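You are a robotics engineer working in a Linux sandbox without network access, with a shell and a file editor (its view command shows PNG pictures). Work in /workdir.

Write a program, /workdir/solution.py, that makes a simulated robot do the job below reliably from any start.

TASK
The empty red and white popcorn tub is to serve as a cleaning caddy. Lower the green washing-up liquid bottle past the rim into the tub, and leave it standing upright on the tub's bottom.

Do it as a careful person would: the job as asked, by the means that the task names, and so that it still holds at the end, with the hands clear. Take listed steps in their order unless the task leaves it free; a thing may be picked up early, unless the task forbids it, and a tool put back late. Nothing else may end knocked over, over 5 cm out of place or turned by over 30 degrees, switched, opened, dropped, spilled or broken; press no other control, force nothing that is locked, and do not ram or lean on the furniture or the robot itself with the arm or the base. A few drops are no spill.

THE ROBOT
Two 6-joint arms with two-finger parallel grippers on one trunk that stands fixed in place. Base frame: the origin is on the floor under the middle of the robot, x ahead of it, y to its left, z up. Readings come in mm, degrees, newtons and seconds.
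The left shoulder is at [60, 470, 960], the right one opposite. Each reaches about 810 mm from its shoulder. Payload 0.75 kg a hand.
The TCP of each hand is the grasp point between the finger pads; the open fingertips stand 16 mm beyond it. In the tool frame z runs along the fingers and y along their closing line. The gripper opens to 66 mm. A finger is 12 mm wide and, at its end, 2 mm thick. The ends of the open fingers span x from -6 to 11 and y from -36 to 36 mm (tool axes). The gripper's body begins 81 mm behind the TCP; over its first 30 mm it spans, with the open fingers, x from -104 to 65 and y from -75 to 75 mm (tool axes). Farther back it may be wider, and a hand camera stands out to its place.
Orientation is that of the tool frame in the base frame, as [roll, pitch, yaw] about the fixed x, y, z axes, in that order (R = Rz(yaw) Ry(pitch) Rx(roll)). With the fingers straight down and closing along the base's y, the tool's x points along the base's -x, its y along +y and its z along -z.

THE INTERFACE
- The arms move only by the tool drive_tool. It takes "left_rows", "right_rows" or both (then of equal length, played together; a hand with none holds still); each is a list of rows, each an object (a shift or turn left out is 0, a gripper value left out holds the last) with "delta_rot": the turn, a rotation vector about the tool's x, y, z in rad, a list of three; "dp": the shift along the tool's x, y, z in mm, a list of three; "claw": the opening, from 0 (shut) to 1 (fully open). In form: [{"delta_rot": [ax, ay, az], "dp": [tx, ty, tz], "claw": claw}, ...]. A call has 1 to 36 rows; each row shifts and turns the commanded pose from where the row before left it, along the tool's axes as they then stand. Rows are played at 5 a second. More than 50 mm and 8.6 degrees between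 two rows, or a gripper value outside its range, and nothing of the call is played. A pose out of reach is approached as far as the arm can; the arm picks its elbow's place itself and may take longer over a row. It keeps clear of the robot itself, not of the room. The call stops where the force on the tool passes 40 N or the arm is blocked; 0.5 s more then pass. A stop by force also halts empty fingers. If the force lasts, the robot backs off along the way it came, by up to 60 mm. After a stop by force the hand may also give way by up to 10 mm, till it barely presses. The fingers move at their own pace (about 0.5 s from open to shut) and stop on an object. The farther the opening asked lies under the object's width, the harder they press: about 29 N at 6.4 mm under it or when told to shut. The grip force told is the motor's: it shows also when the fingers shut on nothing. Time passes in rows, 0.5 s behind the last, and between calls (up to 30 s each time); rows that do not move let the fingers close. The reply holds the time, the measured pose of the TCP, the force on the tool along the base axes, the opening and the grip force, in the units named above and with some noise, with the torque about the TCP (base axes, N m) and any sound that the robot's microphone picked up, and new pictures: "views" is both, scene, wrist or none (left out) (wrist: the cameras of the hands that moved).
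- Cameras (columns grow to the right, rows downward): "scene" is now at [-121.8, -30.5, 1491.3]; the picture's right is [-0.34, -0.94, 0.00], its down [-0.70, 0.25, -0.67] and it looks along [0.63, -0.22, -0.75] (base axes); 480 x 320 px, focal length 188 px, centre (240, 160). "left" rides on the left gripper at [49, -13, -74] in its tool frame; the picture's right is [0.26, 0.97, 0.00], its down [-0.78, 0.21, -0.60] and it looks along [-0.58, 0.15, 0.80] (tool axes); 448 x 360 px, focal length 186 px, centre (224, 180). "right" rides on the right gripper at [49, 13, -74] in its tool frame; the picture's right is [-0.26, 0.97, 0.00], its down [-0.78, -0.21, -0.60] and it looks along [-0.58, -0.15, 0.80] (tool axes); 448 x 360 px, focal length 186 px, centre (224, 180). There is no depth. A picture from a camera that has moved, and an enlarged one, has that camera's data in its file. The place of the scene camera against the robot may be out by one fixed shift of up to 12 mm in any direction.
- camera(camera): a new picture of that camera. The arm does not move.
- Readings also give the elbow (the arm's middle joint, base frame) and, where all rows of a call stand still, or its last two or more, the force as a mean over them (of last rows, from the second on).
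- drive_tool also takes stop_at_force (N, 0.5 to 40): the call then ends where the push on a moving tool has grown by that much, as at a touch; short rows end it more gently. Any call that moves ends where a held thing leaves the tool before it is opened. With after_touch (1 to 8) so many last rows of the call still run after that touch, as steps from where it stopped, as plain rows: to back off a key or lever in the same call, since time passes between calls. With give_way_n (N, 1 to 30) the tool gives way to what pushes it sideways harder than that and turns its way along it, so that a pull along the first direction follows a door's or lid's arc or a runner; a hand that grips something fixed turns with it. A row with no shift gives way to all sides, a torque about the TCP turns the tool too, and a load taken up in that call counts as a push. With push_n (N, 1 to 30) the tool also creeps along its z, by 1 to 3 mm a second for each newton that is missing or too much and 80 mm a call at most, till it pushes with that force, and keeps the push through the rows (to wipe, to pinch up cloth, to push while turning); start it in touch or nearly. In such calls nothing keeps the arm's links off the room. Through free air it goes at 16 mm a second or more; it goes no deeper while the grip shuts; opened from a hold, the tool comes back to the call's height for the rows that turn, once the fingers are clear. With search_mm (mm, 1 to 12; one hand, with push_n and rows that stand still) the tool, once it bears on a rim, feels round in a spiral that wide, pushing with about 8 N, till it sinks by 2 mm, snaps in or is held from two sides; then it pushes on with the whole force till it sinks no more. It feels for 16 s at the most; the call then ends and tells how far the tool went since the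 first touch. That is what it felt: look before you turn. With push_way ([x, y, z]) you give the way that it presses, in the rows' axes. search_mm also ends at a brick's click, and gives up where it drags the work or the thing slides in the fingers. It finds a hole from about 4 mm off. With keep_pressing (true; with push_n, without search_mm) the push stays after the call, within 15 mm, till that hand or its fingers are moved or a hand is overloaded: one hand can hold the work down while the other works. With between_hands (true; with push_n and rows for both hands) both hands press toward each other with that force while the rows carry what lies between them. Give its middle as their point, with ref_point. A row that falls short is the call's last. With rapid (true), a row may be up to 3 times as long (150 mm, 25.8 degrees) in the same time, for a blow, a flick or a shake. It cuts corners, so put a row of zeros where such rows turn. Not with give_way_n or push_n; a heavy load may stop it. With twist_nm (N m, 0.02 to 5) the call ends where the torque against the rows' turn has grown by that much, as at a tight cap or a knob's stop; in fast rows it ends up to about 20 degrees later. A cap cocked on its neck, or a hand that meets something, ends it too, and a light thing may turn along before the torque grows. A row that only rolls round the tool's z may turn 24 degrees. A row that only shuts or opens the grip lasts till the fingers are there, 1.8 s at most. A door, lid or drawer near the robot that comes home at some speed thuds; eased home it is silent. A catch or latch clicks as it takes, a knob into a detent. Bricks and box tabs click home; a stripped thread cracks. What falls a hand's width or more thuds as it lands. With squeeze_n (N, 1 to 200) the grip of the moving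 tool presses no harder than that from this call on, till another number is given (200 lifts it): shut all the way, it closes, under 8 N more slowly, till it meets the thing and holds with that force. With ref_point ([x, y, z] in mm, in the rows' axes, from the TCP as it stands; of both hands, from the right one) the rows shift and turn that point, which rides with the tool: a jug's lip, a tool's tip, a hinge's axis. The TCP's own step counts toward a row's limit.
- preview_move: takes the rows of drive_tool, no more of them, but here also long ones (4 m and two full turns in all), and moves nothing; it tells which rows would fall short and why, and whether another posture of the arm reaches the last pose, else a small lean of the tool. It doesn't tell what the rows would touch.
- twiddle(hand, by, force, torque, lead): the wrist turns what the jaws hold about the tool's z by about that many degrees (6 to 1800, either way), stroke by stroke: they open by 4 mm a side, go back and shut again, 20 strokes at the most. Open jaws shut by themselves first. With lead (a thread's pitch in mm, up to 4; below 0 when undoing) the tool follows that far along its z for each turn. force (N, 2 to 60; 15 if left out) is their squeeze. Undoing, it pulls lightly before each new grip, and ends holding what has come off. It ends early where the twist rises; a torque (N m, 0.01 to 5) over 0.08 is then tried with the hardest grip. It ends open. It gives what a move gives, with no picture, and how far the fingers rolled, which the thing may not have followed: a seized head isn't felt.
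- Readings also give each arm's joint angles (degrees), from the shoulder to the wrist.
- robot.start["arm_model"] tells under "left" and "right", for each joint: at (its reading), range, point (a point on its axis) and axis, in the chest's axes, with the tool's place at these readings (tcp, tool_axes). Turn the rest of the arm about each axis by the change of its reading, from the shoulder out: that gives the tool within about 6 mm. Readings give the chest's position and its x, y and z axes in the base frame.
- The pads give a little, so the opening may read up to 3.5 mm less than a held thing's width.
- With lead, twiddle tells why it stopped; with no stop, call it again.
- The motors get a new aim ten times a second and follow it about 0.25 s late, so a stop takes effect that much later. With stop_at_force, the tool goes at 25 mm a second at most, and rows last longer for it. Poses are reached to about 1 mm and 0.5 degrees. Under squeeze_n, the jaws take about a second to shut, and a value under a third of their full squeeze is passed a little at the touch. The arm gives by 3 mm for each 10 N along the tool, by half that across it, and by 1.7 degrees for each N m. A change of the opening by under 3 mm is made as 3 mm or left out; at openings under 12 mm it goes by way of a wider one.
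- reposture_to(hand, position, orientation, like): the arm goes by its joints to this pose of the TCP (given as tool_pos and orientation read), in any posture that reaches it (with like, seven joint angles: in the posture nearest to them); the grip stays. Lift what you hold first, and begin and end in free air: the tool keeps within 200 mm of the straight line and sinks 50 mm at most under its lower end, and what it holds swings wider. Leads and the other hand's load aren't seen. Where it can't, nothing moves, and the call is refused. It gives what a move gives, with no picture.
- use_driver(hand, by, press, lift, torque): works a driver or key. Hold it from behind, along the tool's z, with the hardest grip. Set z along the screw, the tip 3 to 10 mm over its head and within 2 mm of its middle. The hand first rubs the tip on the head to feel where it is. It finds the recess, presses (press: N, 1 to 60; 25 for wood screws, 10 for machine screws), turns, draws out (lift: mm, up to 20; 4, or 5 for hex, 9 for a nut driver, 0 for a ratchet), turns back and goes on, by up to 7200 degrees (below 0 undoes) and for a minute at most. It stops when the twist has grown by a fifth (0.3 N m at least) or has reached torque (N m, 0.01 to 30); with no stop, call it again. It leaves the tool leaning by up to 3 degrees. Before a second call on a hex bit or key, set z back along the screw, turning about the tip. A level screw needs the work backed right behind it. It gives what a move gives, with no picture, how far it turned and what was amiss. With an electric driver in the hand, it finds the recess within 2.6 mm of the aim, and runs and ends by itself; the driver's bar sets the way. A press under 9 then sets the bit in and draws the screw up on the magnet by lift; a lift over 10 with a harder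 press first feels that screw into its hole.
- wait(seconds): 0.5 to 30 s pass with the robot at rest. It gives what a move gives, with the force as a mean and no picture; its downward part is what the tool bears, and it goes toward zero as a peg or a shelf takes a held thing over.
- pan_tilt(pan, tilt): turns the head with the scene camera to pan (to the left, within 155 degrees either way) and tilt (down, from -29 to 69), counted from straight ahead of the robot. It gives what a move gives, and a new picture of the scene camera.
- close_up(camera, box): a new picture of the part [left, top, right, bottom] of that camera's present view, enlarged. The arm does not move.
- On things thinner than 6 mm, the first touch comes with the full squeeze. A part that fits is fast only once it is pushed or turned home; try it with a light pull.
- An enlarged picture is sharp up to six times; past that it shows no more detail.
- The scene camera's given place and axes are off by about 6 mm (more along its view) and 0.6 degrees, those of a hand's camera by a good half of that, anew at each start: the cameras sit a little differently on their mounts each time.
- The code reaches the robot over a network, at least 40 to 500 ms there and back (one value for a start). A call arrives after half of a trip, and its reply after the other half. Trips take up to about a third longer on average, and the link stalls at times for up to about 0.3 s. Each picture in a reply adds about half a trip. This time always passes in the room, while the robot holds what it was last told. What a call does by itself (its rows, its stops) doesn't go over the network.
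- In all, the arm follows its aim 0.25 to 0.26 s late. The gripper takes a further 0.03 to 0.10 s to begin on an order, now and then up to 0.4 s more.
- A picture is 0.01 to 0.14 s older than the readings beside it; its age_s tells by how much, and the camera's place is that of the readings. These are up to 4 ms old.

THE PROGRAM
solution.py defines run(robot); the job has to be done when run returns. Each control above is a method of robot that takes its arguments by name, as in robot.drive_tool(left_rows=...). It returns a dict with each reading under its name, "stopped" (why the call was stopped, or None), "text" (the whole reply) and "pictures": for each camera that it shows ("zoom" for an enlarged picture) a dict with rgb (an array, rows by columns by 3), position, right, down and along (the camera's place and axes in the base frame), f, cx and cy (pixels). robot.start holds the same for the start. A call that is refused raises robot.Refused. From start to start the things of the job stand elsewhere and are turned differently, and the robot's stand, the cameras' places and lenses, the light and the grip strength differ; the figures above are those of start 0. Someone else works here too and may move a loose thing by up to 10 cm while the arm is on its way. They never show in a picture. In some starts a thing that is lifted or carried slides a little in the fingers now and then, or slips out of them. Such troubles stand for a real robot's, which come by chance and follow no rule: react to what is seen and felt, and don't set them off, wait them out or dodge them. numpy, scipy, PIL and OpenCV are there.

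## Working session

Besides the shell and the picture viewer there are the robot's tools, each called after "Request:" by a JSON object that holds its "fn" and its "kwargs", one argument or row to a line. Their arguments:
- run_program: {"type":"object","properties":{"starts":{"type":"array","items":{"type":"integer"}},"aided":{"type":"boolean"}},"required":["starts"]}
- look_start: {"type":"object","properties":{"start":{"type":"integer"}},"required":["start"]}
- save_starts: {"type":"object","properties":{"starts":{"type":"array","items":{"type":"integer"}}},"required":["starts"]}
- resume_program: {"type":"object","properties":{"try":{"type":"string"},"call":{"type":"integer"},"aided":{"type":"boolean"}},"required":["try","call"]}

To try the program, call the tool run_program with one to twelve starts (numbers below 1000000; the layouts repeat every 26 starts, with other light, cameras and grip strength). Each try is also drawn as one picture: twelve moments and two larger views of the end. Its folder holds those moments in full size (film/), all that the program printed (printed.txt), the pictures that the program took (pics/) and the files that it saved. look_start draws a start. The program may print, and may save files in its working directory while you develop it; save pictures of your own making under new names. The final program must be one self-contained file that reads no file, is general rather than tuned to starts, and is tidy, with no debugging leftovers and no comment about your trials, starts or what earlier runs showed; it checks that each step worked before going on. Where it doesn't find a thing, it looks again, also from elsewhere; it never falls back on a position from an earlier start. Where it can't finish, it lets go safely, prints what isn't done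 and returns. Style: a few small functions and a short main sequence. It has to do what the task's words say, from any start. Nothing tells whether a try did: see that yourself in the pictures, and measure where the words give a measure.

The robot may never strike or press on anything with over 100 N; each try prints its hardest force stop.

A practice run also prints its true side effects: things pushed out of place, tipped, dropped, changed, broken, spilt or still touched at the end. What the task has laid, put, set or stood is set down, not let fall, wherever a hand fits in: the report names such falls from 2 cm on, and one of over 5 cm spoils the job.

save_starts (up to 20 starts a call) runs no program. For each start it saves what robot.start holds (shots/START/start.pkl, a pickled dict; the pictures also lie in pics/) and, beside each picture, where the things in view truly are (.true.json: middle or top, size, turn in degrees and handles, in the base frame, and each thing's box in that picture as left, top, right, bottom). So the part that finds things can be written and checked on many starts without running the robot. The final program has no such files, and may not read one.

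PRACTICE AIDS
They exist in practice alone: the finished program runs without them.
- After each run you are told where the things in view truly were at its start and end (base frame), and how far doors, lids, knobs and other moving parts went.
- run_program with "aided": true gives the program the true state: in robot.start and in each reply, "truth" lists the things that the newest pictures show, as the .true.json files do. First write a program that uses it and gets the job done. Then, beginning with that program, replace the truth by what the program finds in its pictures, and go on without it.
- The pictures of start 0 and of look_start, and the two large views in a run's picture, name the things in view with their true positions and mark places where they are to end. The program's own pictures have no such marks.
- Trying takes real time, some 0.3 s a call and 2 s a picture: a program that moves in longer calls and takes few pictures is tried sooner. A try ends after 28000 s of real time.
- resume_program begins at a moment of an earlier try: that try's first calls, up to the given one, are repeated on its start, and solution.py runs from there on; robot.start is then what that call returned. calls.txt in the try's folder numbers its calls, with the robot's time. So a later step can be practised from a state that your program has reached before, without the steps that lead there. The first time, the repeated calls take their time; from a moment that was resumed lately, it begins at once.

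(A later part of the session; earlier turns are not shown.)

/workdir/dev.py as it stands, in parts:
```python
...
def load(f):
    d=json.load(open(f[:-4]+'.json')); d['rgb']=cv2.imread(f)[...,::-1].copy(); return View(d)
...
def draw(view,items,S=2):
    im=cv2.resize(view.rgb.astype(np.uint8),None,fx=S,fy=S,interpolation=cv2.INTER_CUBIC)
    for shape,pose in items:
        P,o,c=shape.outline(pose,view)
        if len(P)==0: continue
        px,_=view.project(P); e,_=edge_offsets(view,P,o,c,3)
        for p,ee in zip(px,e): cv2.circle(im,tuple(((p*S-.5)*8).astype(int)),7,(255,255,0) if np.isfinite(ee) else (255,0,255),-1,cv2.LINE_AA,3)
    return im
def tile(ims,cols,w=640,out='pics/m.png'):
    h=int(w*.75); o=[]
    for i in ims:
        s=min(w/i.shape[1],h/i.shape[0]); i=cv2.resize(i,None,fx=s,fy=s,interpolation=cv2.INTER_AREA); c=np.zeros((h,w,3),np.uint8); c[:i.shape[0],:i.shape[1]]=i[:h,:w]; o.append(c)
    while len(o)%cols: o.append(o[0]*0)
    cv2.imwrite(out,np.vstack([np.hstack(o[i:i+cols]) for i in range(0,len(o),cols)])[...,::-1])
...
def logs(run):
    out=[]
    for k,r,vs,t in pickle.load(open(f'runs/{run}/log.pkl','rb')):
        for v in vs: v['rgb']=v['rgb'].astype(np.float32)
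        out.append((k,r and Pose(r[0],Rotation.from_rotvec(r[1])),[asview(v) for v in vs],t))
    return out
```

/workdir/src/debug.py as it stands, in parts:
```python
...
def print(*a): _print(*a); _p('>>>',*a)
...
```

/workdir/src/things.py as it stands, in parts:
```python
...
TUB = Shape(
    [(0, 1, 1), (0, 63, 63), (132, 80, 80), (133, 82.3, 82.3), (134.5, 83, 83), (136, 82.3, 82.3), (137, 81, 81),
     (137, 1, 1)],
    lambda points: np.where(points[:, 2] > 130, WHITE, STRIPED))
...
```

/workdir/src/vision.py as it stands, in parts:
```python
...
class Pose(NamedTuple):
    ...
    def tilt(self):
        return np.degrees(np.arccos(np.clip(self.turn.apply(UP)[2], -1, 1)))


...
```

```bash
cd /workdir && cat > g2.py <<'E'
import pickle,glob,sys,numpy as np,os
for d in sorted(sum([glob.glob(f'runs/{p}_*') for p in sys.argv[1:]],[])):
    if not os.path.exists(d+'/log.pkl'): continue
    try: L=pickle.load(open(d+'/log.pkl','rb')); L[0][3]
    except Exception as e: print(d,'skip'); continue
    P=[];W=[]
    for k,r,vs,t in L:
        if 'p' in t:
            c=(*t['p']['centre'],t['p']['yaw'])
            if not P or P[-1]!=c: P.append(c)
        if 'w' in t:
            c=(*t['w']['centre'],t['w']['yaw'])
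            if (not W or W[-1]!=c) and c[2]<812: W.append(c)
    print(d,'tub',P,'bottle',W)
E
python3 g2.py 011 012 013 014 015 016; cat runs/014_start6/printed.txt | head -30; cat src/exp.py
```

```text
runs/011_start0 tub [(505.0, -72.0, 765.0, -175.0)] bottle [(446.0, -256.0, 809.0, -140.0)]
runs/011_start1 tub [(519.0, -71.0, 765.0, 72.0)] bottle [(506.0, -257.0, 809.0, -83.0)]
runs/011_start10 tub [(520.0, 6.0, 765.0, 172.0)] bottle [(552.0, -190.0, 809.0, -26.0), (545.0, -184.0, 810.0, -24.0), (543.0, -188.0, 810.0, -24.0)]
runs/011_start12 tub [(540.0, 10.0, 765.0, 4.0)] bottle [(578.0, -175.0, 810.0, -106.0)]
runs/011_start2 tub [(550.0, 34.0, 765.0, -97.0)] bottle [(552.0, -138.0, 809.0, 172.0)]
runs/011_start5 tub [(535.0, 47.0, 765.0, -156.0)] bottle [(485.0, -173.0, 809.0, 31.0)]
runs/011_start6 tub [(563.0, 2.0, 765.0, -88.0)] bottle [(551.0, -204.0, 809.0, 177.0)]
runs/011_start7 tub [(467.0, 19.0, 765.0, 4.0)] bottle [(419.0, -141.0, 809.0, -2.0)]
runs/011_start8 tub [(513.0, -16.0, 765.0, -66.0)] bottle [(564.0, -203.0, 809.0, -116.0)]
runs/016_start12 tub [(540.0, 10.0, 765.0, 4.0)] bottle [(578.0, -175.0, 810.0, -106.0), (572.0, -167.0, 810.0, -109.0)]
runs/016_start2 tub [(550.0, 34.0, 765.0, -97.0)] bottle [(552.0, -138.0, 809.0, 172.0)]
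runs/016_start26 tub [(505.0, -72.0, 765.0, -175.0)] bottle [(446.0, -256.0, 809.0, -140.0)]
runs/016_start27 tub [(519.0, -71.0, 765.0, 72.0)] bottle [(506.0, -257.0, 809.0, -83.0)]
runs/016_start29 tub [(528.0, 50.0, 765.0, 5.0)] bottle [(568.0, -143.0, 809.0, -85.0), (563.0, -140.0, 810.0, -85.0)]
runs/016_start30 tub [(523.0, 35.0, 765.0, -66.0)] bottle [(511.0, -129.0, 809.0, 179.0)]
runs/016_start31 tub [(535.0, 47.0, 765.0, -156.0)] bottle [(485.0, -173.0, 809.0, 31.0)]
runs/016_start34 tub [(513.0, -16.0, 765.0, -66.0)] bottle [(564.0, -203.0, 809.0, -116.0)]
runs/016_start36 tub [(520.0, 6.0, 765.0, 172.0)] bottle [(552.0, -190.0, 809.0, -26.0), (544.0, -194.0, 810.0, -25.0), (542.0, -198.0, 810.0, -26.0)]
runs/016_start55 tub [(528.0, 50.0, 765.0, 5.0)] bottle [(568.0, -143.0, 809.0, -85.0)]
runs/016_start6 tub [(563.0, 2.0, 765.0, -88.0)] bottle [(551.0, -204.0, 809.0, 177.0)]
runs/016_start7 tub [(467.0, 19.0, 765.0, 4.0)] bottle [(419.0, -141.0, 809.0, -2.0)]
start r 691 z 113 pitch 11.8 j [30.8 73.3 -2.2] F [5.5 2.3] 29.1 
arc r 698 z 163 pitch 12.8 j [30.6 63.3  8.9] F [-27.5 -12.3] 29.1 
arc r 697 z 223 pitch 11.9 j [30.4 52.8 18.7] F [-30.2 -18. ] 29.1 
arc r 683 z 280 pitch 12.5 j [30.6 40.9 31.1] F [9.6 4.9] 29.1 stopped in row 4 (ri
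arc r 663 z 322 pitch 13.2 j [30.  32.6 40.6] F [-24.2 -22.7] 29.1 
arc r 643 z 350 pitch 14.0 j [29.4 27.  47.7] F [  7.6 -11.4] 29.1 
arc r 640 z 350 pitch 14.4 j [28.5 28.3 47.7] F [-27.  -25.1] 29.1 stopped in row 2 (ri
arc r 642 z 337 pitch 16.6 j [28.6 29.5 48.7] F [9.4 7.4] 29.1 stopped in row 4 (ri
arc r 649 z 309 pitch 19.8 j [28.9 32.7 48.3] F [3.  1.3] 29.1 stopped in row 3 (ri
in r 657 z 261 pitch 24.2 j [28.2 41.1 44.9] F [-30.3 -20.5] 29.1 stopped in row 3 (ri
down r 664 z 199 pitch 28.9 j [28.5 49.9 40.6] F [-28.  -17.1] 29.1 stopped in row 3 (ri
at 610 r 667 z 138 pitch 31.2 j [28.7 59.9 32.6] F [-25.8 -15.3] 29.1 stopped in row 4 (ri
  in+up r 666 z 107 pitch 31.6 j [28.8 65.5 27.4] F [-26.8 -13.1] 29.1 stopped in row 4 (ri
at 630 r 629 z 112 pitch 11.6 j [ 19.2  92.5 -10.1] F [24.7 -7.7] 28.8 
  in+up r 583 z 186 pitch 10.9 j [ 6.7 96.2 -2. ] F [23.5 -4.8] 28.8 
at 650 r 651 z 111 pitch 11.9 j [23.2 86.3 -7.6] F [-23.3  -7.2] 28.8 
  in+up r 616 z 160 pitch 13.4 j [13.9 89.8 -0.2] F [22.8 -6.9] 28.8 
at 670 r 671 z 111 pitch 11.6 j [27.  80.2 -5.6] F [-24.5  -7.3] 28.8 
  in+up r 664 z 85 pitch 16.3 j [27.  82.2 -2.9] F [-12.9  -4.4] 28.8 stopped in row 6 (ri
np.set_printoptions(precision=1,suppress=True,linewidth=200)
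def run(robot):
    rig=Rig(robot)
    def show(tag):
        r=rig.readings; p=polar('right',rig.tool().place); F=about_z(-p[0]).apply(r['right_contact_force'])
        pit=np.degrees(np.arcsin(-rig.tool().turn.apply(UP)[2]))
        print(tag,'r %.0f z %.0f pitch %.1f'%(p[1],p[2],pit),'j',np.array(r['right_joint angles'])[[1,3,5]],'F',F[[0,2]],'M %.1f'%((p[1]*F[2]-p[2]*F[0])/1000),r['right_finger_gap'],(r['stopped'] or '')[:20])
    def step(dr,dz,n=1):
        t=rig.tool(); b=polar('right',t.place)[0]
        d=t.turn.inv().apply(about_z(b).apply([dr,0,dz]))/n
        rig.drive('right',[{'dp':d.tolist()}]*n); show(f'{dr:+.0f} {dz:+.0f}')
    show('start')
    step(0,40,3)
    for i in range(7):
        tool=rig.tool(); b,r,z=polar('right',tool.at(-200))
        a=np.arctan2(z,r)+0.03
        step(-35*np.sin(a),35*np.cos(a),3)
```

View /workdir/runs/016_start55/film.png

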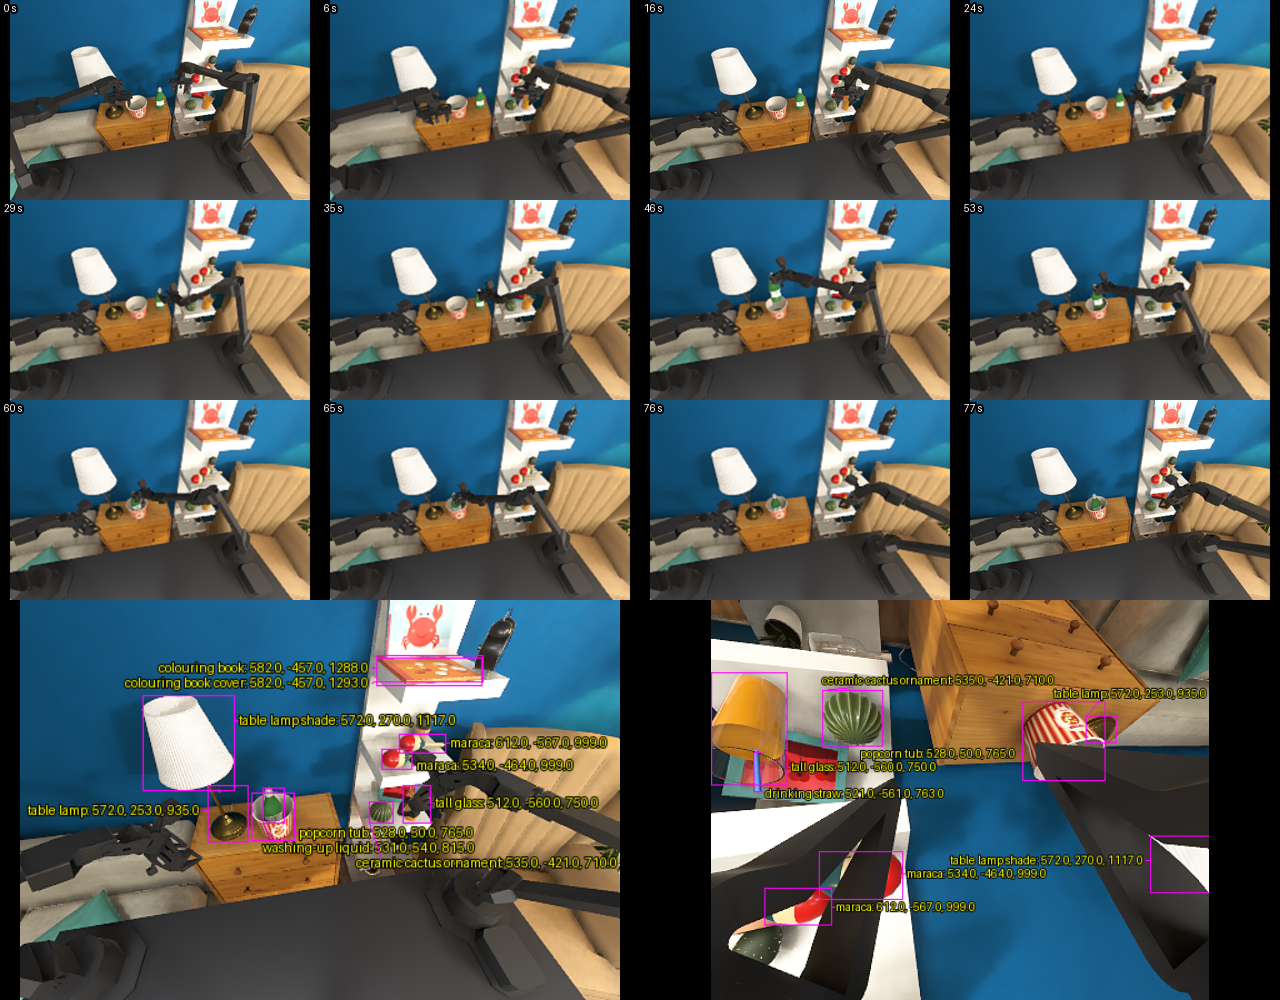

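```bash
cd /workdir && cat > g3.py <<'E'
import glob,sys,re,numpy as np
for d in sorted(sum([glob.glob(f'runs/{p}_*') for p in sys.argv[1:]],[])):
    try: txt=open(d+'/debug.txt').read().split('\n')
    except: continue
    seqs=[];cur=None;S={}
    for l in txt:
        m=re.search(r'fit (\w) (\d) ([\d.]+)',l)
        if m: S.setdefault(m.group(1)+m.group(2),[]).append(float(m.group(3)))
        m=re.search(r'p \[(.*?)\].*gap ([\d.]+)',l)
        if not m: continue
        g=float(m.group(2)); z=float(m.group(1).split()[2])
        if g<60:
            if cur is None: cur=[]; seqs.append(cur)
            cur.append((z,g))
        else: cur=None
    s=seqs[-1]
    print(d[5:],'tries',len(seqs),'dz %.1f'%(s[-1][0]-s[0][0]-6),'gap',s[0][1],s[-1][1],'n',len(s),{k:min(v) for k,v in S.items()})
E
python3 g3.py 011 016; cat runs/013_start10/printed.txt | head -40
```

```text
011_start0 tries 1 dz -0.8 gap 27.8 27.5 n 11 {'p1': 0.5, 'w1': 0.74, 'w2': 0.49}
011_start1 tries 1 dz 6.0 gap 29.9 26.8 n 14 {'p1': 0.53, 'w1': 0.8, 'w2': 0.73}
011_start10 tries 3 dz 5.2 gap 25.5 23.7 n 10 {'p1': 0.61, 'w1': 0.6, 'w2': 0.61}
011_start12 tries 1 dz 81.6 gap 29.6 27.4 n 8 {'p1': 0.39, 'w1': 0.71, 'w2': 0.8}
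011_start2 tries 1 dz 70.3 gap 29.8 29.4 n 9 {'p1': 0.59, 'w1': 0.58, 'w2': 0.6}
011_start5 tries 1 dz 3.4 gap 27.7 26.8 n 9 {'p1': 0.53, 'w1': 0.65, 'w2': 0.7}
011_start6 tries 1 dz 125.5 gap 29.1 29.1 n 13 {'p1': 0.59, 'w1': 0.61, 'w2': 0.71}
011_start7 tries 1 dz 0.0 gap 27.3 27.3 n 11 {'p1': 0.38, 'w1': 0.5, 'w2': 0.66}
011_start8 tries 1 dz 1.3 gap 27.0 27.0 n 20 {'p1': 0.44, 'w1': 0.66, 'w2': 0.41}
016_start12 tries 2 dz 1.3 gap 29.6 29.6 n 9 {'p1': 0.51, 'w1': 0.78, 'w2': 0.74}
016_start2 tries 1 dz 2.3 gap 28.8 28.5 n 10 {'p1': 0.66, 'w1': 0.69, 'w2': 0.7}
016_start26 tries 1 dz -1.0 gap 28.7 28.3 n 9 {'p1': 0.59, 'w1': 0.75, 'w2': 0.47}
016_start27 tries 1 dz -0.5 gap 27.4 27.2 n 9 {'p1': 0.48, 'w1': 0.84, 'w2': 0.63}
016_start29 tries 2 dz 0.8 gap 28.1 27.9 n 9 {'p1': 0.63, 'w1': 0.78, 'w2': 0.72}
016_start30 tries 1 dz 1.2 gap 26.7 26.7 n 10 {'p1': 0.5, 'w1': 0.68, 'w2': 0.68}
016_start31 tries 1 dz 0.6 gap 27.0 27.0 n 9 {'p1': 0.65, 'w1': 0.73, 'w2': 0.62}
016_start34 tries 1 dz 1.4 gap 29.3 29.3 n 9 {'p1': 0.51, 'w1': 0.79, 'w2': 0.7}
016_start36 tries 3 dz 11.9 gap 26.9 25.4 n 9 {'p1': 0.65, 'w1': 0.67, 'w2': 0.62}
016_start55 tries 1 dz -2.4 gap 30.2 30.2 n 10 {'p1': 0.59, 'w1': 0.81, 'w2': 0.67}
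016_start6 tries 1 dz 2.1 gap 29.1 29.1 n 9 {'p1': 0.68, 'w1': 0.67, 'w2': 0.72}
016_start7 tries 1 dz -0.4 gap 27.3 27.3 n 9 {'p1': 0.52, 'w1': 0.53, 'w2': 0.7}
start [ 570.8 -200.6  887. ] 26.3 28.2 [-10.0, -5.7, 4.8] ([553.0, -192.0, 810.0], 1) 
+0 +15 [ 570.6 -200.5  886.7] 26.3 28.3 [-1.2, -0.3, -7.7] ([553.0, -192.0, 810.0], 1) 
+0 +15 [ 569.6 -201.   887.3] 26.3 28.0 [11.8, 6.0, -17.8] ([551.0, -193.0, 811.0], 1) 
+0 +15 [ 571.  -200.2  915.2] 27.0 0.1 [8.6, 3.3, -8.4] ([553.0, -190.0, 810.0], 2) 
+0 +15 [ 569.4 -200.9  917.8] 13.7 27.6 [14.9, 7.0, -16.7] ([551.0, -192.0, 812.0], 2) 
+0 +15 [ 568.8 -201.4  932.3] 13.7 28.6 [9.6, 4.6, -15.3] ([550.0, -193.0, 826.0], 2) 
+0 +15 [ 567.8 -201.8  959. ] 0.0 19.9 [-0.2, -0.2, 0.6] ([555.0, -195.0, 811.0], 5) stopped in row 1 (right hand): the held thing left the tool;
+0 +15 [ 566.4 -202.4  956.7] 0.0 20.2 [-1.7, -1.6, -9.6] ([547.0, -194.0, 810.0], 1) 
+0 +15 [ 565.8 -202.3  972.3] 0.0 20.3 [-2.7, 0.1, -10.2] ([546.0, -193.0, 810.0], 0) 
```

```bash
cd /workdir && grep -v "fit p" runs/016_start36/debug.txt | cut -c1-170 | tail -42
```

```text
  #47 t51 n2 p [ 557.6 -205.8  978.7] j [ 17.4   0.6 -27.8] F [-1.2 -0.2 -0.3] gap 65.9 0.0 
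  #48 t54 n10 p [ 515.  -227.5 1056.9] j [  0.4  -0.4 -11.1] F [12.5  5.2 -3. ] gap 65.9 0.1 
  #49 t56 n9 p [ 280.1 -337.8 1026. ] j [-39.7  -1.3  52.3] F [9.3 4.  3.8] gap 65.9 0.0 
>>> Setback: the bottle slipped out of the fingers.
   fit w 1 0.67 [ 538.5 -194.4  806.8] tilt 0.5 | err [-3.5  3.6 -3.2] tilt 0
  #57 t62 n7 p [ 412.5 -266.7  962. ] j [-8.6  1.5 13.3] F [-9.9 -5.8 -1.1] gap 65.9 0.1 
   fit w 1 0.88 [ 541.4 -208.9  794.5] tilt 0.4 | err [ -0.6 -10.9 -15.5] tilt 0
  #59 t65 n8 p [ 481.6 -240.6  901.5] j [ 21.1   0.3 -53.8] F [-9.8 -5.1  6.5] gap 65.9 0.0 
   fit w 1 0.95 [ 554.9 -209.6  796. ] tilt 0.8 | err [ 12.9 -11.6 -14. ] tilt 0
  #61 t66 n1 p [ 494.  -242.4  899.1] j [ 22.9  -0.4 -54.1] F [-8.6 -3.6  7.4] gap 65.9 0.1 
   fit w 1 0.95 [ 553.6 -210.   796.4] tilt 2.0 | err [ 11.6 -12.  -13.6] tilt 0
  #63 t68 n5 p [ 529.6 -225.4  885.8] j [ 29.2   0.1 -51.6] F [-10.5  -7.1   6.6] gap 65.9 0.2 
   fit w 1 0.95 [ 554.4 -207.8  797.8] tilt 1.8 | err [ 12.4  -9.8 -12.2] tilt 0
  #65 t69 n4 p [ 556.7 -207.2  886.2] j [ 31.8   0.3 -45.7] F [-11.1  -8.4   5.3] gap 65.9 0.0 
   fit w 1 0.97 [ 555.4 -206.7  800.6] tilt 1.7 | err [13.4 -8.7 -9.4] tilt 0
  #67 t71 n1 p [ 556.5 -206.4  886.1] j [ 31.8   0.5 -45.7] F [-11.4  -5.    4.8] gap 26.9 33.4 
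  #68 t74 n12 p [ 558.4 -207.4 1022.6] j [ 12.   -2.  -17.7] F [ -1.2   0.9 -16.5] gap 26.9 32.9 
  #69 t75 n3 p [ 555.6 -211.6 1055.9] j [  8.5   1.1 -17.2] F [  1.   -1.2 -14.9] gap 26.9 32.2 
  #70 t78 n14 p [ 489.8  -25.8 1081.1] j [ 16.9   3.7 -12.7] F [-13.5 -13.8  -7.7] gap 26.7 32.9 
   fit w 2 0.62 [473.9 -21.8 992.1] tilt 2.4 | err [-3.1  2.2 -5.9] tilt 2
   MEAS foot [-39.  -30.2 186.8] relerr [-0.8  0.4 -1.3] tilt 2.4 2
  #73 t80 n4 p [ 538.8    3.3 1063.8] j [27.7 -0.3 -3.5] F [-16.5 -15.9  -7.7] gap 26.7 32.9 
   fit w 2 0.78 [521.4   5.  974.3] tilt 2.8 | err [-1.6  2.  -5.7] tilt 3
   MEAS foot [ -2.8  -4.  169.7] relerr [-0.3  0.1 -0.4] tilt 2.8 3
  #76 t82 n4 p [ 547.1    8.2 1016.7] j [ 32.7   0.2 -10.3] F [3.3 3.1 1.3] gap 25.4 32.9 
   fit w 2 0.71 [523.2  10.6 923.6] tilt 1.4 | err [-2.8  1.6 -5.4] tilt 1
   MEAS foot [  7.3   3.5 118.6] relerr [-1.3 -0.4 -0.4] tilt 1.4 1
  #79 t84 n4 p [543.5   4.5 960.6] j [ 36.8   0.7 -18. ] F [3.5 3.9 0.8] gap 25.4 33.1 
   fit w 2 0.63 [520.4   5.8 868.7] tilt 1.0 | err [ 0.4 -0.2 -4.3] tilt 1
   MEAS foot [ 3.1 -3.8 63.6] relerr [ 1.8 -2.2  0.6] tilt 1.0 1
  #82 t86 n3 p [538.4  10.6 918.9] j [ 41.6  -0.3 -23.5] F [3.6 3.8 1.6] gap 25.4 33.4 
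   fit w 2 0.83 [518.3  11.1 826.7] tilt 1.9 | err [ 3.3 -1.9 -3.3] tilt 1
   MEAS foot [ 4.   2.3 21.3] relerr [ 5.4 -3.8  1.2] tilt 1.9 1
  #85 t90 n18 p [538.   11.4 904. ] j [ 43.6  -0.7 -26.2] F [-0.6  0.3 -1. ] gap 25.4 33.1 stopped in row 12 (right hand): the force on the tool changed by as much as
   fit w 2 0.84 [517.4  11.5 811.1] tilt 1.7 | err [ 2.4 -2.5 -4.9] tilt 1
   MEAS foot [0.9 1.2 6. ] relerr [ 3.9 -4.2 -0.1] tilt 1.7 1
  #88 t92 n2 p [538.   11.4 904. ] j [ 43.6  -0.7 -26.2] F [ 1.3  1.7 -0.3] gap 65.3 0.0 
  #89 t95 n10 p [504.4 -22.7 978.3] j [ 26.7  -1.6 -14.7] F [12.7 12.4 -5.2] gap 65.3 0.1 
  #90 t98 n14 p [ 275.2 -339.8 1029. ] j [-41.1  -0.2  53.2] F [6.2 6.8 3.2] gap 65.3 0.1 
   fit w 2 0.73 [510.2  19.5 810.3] tilt 1.8 | err [-1.8  4.5 -4.7] tilt 0
   MEAS foot [-8.9 14.7  5. ] relerr [ 0.3  2.5 -0.1] tilt 1.8 0
>>> Done: the bottle stands upright in the tub.
```

```bash
cd /workdir && ls runs/016_start36/pics | tr '\n' ' ' | cut -c1-1500; cat mont.py; grep -n "fit w 2 0.4\|fit p 1 0.4" runs/016*/debug.txt | cut -c1-170
```

```text
000_left.json 000_left.png 000_right.json 000_right.png 000_scene.json 000_scene.png 006_left.json 006_left.png 007_scene.json 007_scene.png 008_zoom.json 008_zoom.png 009_zoom.json 009_zoom.png 011_left.json 011_left.png 012_scene.json 012_scene.png 013_zoom.json 013_zoom.png 015_right.json 015_right.png 018_right.json 018_right.png 020_right.json 020_right.png 022_right.json 022_right.png 024_right.json 024_right.png 032_scene.json 032_scene.png 033_zoom.json 033_zoom.png 034_zoom.json 034_zoom.png 036_left.json 036_left.png 037_scene.json 037_scene.png 038_zoom.json 038_zoom.png 040_right.json 040_right.png 042_right.json 042_right.png 045_right.json 045_right.png 047_right.json 047_right.png 049_right.json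 049_right.png 057_scene.json 057_scene.png 058_zoom.json 058_zoom.png 059_zoom.json 059_zoom.png 061_left.json 061_left.png 062_scene.json 062_scene.png 063_zoom.json 063_zoom.png 065_right.json 065_right.png 067_right.json 067_right.png 070_right.json 070_right.png 072_right.json 072_right.png 074_right.json 074_right.png 080_zoom.json 080_zoom.png 081_zoom.json 081_zoom.png 084_zoom.json 084_zoom.png 085_zoom.json 085_zoom.png 087_zoom.json 087_zoom.png 088_zoom.json 088_zoom.png 090_zoom.json 090_zoom.png 091_zoom.json 091_zoom.png 094_zoom.json 094_zoom.png 095_zoom.json 095_zoom.png 097_zoom.json 097_zoom.png 098_zoom.json 098_zoom.png 104_zoom.json 104_zoom.png 105_zoom.json 105_zoom.png 
import cv2,glob,sys,numpy as np
def mont(fs,out,cols=4,w=448,h=360):
    ims=[]
    for f in fs:
        i=cv2.imread(f); s=min(w/i.shape[1],h/i.shape[0]); i=cv2.resize(i,None,fx=s,fy=s,interpolation=cv2.INTER_AREA)
        c=np.zeros((h,w,3),np.uint8); c[:i.shape[0],:i.shape[1]]=i[:h,:w]
        cv2.putText(c,'/'.join(f.split('/')[-3::2]),(3,14),0,0.45,(0,255,255),1); ims.append(c)
    while len(ims)%cols: ims.append(ims[0]*0)
    cv2.imwrite(out,np.vstack([np.hstack(ims[i:i+cols]) for i in range(0,len(ims),cols)]))
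if __name__=='__main__':
    mont(sys.argv[3:],'pics/m.png',int(sys.argv[1]),int(sys.argv[2]),int(int(sys.argv[2])*0.8))
runs/016_start26/debug.txt:37:   fit w 2 0.47 [501.3 -73.8 892.7] tilt 2.5 | err [-7.7 -1.8 29.7] tilt 0
runs/016_start27/debug.txt:24:   fit p 1 0.48 [515.2 -54.4 743.8] tilt 3.7 | err [ -3.8  16.6 -21.2] tilt 0
runs/016_start27/debug.txt:29:   fit p 1 0.48 [514.5 -52.8 744.8] tilt 2.8 | err [ -4.5  18.2 -20.2] tilt 0
runs/016_start27/debug.txt:34:   fit p 1 0.48 [515.4 -53.8 743.8] tilt 3.3 | err [ -3.6  17.2 -21.2] tilt 0
```

```bash
cd /workdir && d=runs/016_start36/pics; python3 mont.py 3 520 $d/074_right.png $d/081_zoom.png $d/098_zoom.png $d/080_zoom.png $d/097_zoom.png runs/016_start26/pics/$(ls runs/016_start26/pics | grep zoom.png | tail -6 | head -1); sed -n 28,48p runs/016_start26/debug.txt | cut -c1-170
```

```text
   MEAS foot [ -7.8   0.3 166.9] relerr [-10.3   2.    9.9] tilt 0.9 0
  #32 t33 n4 p [ 506.2  -54.1 1004.7] j [ 21.3  -1.  -18.2] F [2.  2.9 1.5] gap 28.7 20.9 
   fit p 1 0.70 [502.8 -72.6 777.8] tilt 0.2 | err [-2.2 -0.6 12.8] tilt 0
   fit p 1 0.59 [522.2 -55.3 751.8] tilt 2.4 | err [ 17.2  16.7 -13.2] tilt 0
   fit w 2 0.59 [519.6 -68.9 931.7] tilt 1.4 | err [ 0.6  0.1 14.7] tilt 0
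   MEAS foot [ 14.3   2.  109. ] relerr [2.5 0.6 1.9] tilt 1.4 0
  #35 t35 n4 p [495.8 -56.5 950.6] j [ 26.1   0.6 -27.4] F [2.1 1.4 2. ] gap 28.7 21.4 
   fit p 1 0.76 [503.1 -72.6 777.6] tilt 0.2 | err [-1.9 -0.6 12.6] tilt 0
   fit p 1 0.65 [535.9 -68.2 735.8] tilt 5.1 | err [ 30.9   3.8 -29.2] tilt 0
   fit w 2 0.47 [501.3 -73.8 892.7] tilt 2.5 | err [-7.7 -1.8 29.7] tilt 0
   MEAS foot [ 0.9 -5.2 70.2] relerr [-6.  -1.2 17.1] tilt 2.5 0
  #38 t37 n4 p [492.8 -51.3 902.9] j [ 32.6   0.2 -34. ] F [-5.7 -4.   3.7] gap 28.7 21.3 
   fit p 1 0.75 [503.1 -72.6 777.2] tilt 0.2 | err [-1.9 -0.6 12.2] tilt 0
   fit p 1 0.61 [524.1 -56.6 750.1] tilt 1.9 | err [ 19.1  15.4 -14.9] tilt 0
   fit w 2 0.78 [507.8 -73.7 830.9] tilt 4.9 | err [-0.2 -4.7 14.9] tilt 2
   MEAS foot [ 8.9 -9.7  9.1] relerr [ 1.5 -4.1  2.7] tilt 4.9 2
  #41 t40 n12 p [496.9 -47.6 902.9] j [ 34.3   0.  -37.5] F [ 1.3  0.5 -0.4] gap 28.3 20.9 stopped in row 11 (right hand): the force on the tool changed by as much as
   fit p 1 0.75 [503.1 -72.6 777.4] tilt 0.2 | err [-1.9 -0.6 12.4] tilt 0
   fit p 1 0.60 [524.8 -57.  749.6] tilt 2.0 | err [ 19.8  15.  -15.4] tilt 0
   fit w 2 0.78 [510.7 -72.2 831.1] tilt 5.7 | err [ 0.7 -5.2 14.1] tilt 3
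   MEAS foot [ 10.2 -10.4   9.2] relerr [ 2.4 -4.6  1.7] tilt 5.7 3
```

View /workdir/pics/m.png

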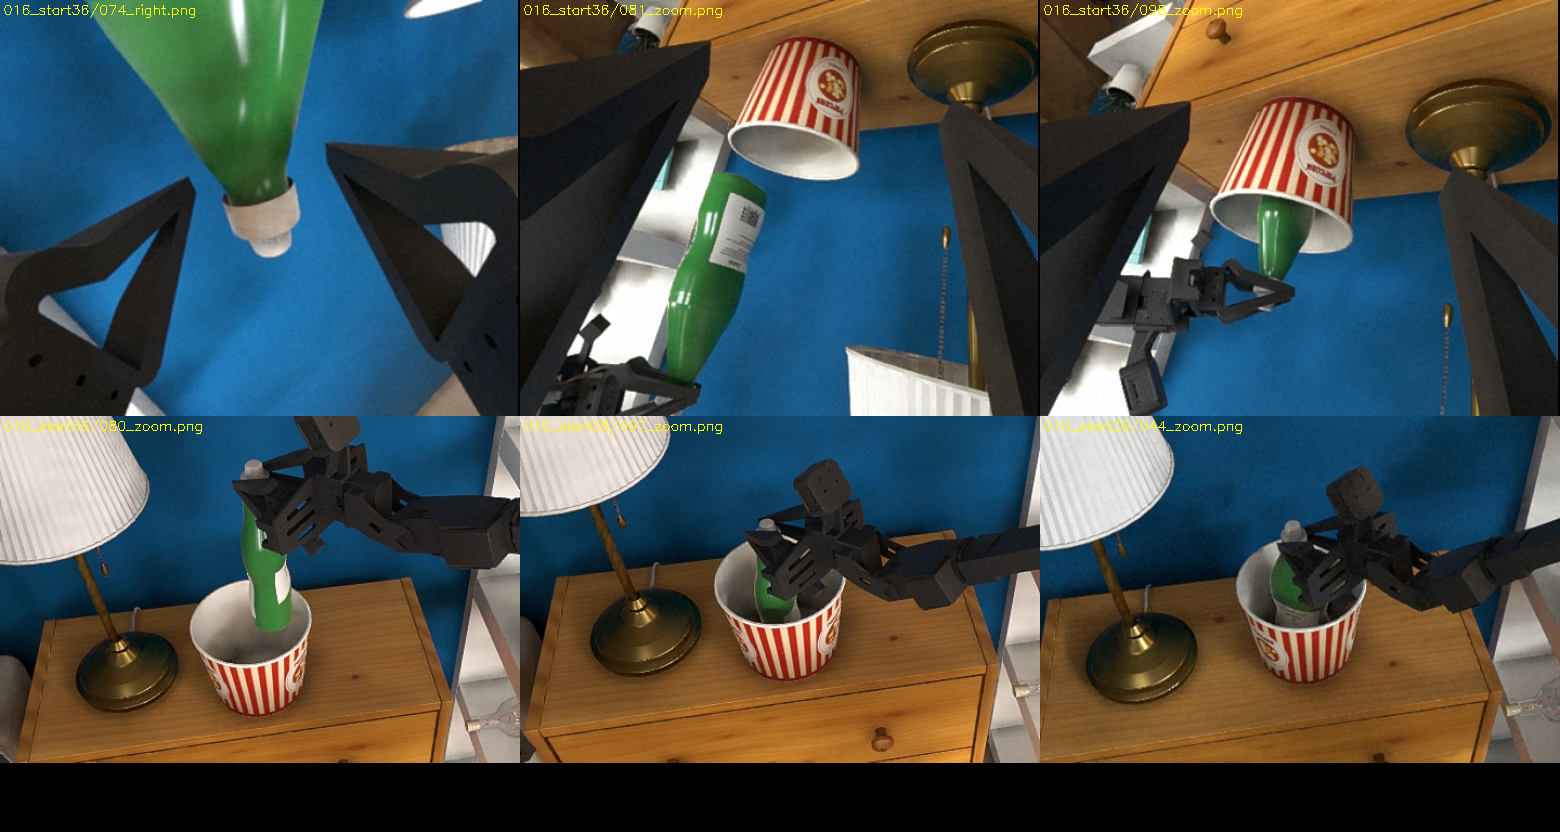

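```bash
cd /workdir && cat > g4.py <<'E'
from dev import *
import sys
ims=[]
for run in sys.argv[1:]:
    L=logs(run)
    for i,(k,p,vs,t) in enumerate(L):
        if k=='p' and vs[0].eye[2]<1200 and p and len(ims)<6:
            ims.append(draw(vs[0],[(TUB,p)])); print(p.place,p.tilt())
tile(ims,3,w=600)
E
python3 g4.py 016_start26
```

```text
[525.6 -60.3 681.9] 2.500081816106646
[528.5 -64.1 672.7] 3.817022093860289
[523.8 -57.6 684.4] 2.352498954736283
[530.  -66.9 668.6] 5.137871194954749
[524.7 -58.8 682.6] 1.940656296477859
[525.2 -59.3 682.2] 2.0025334998081106
```

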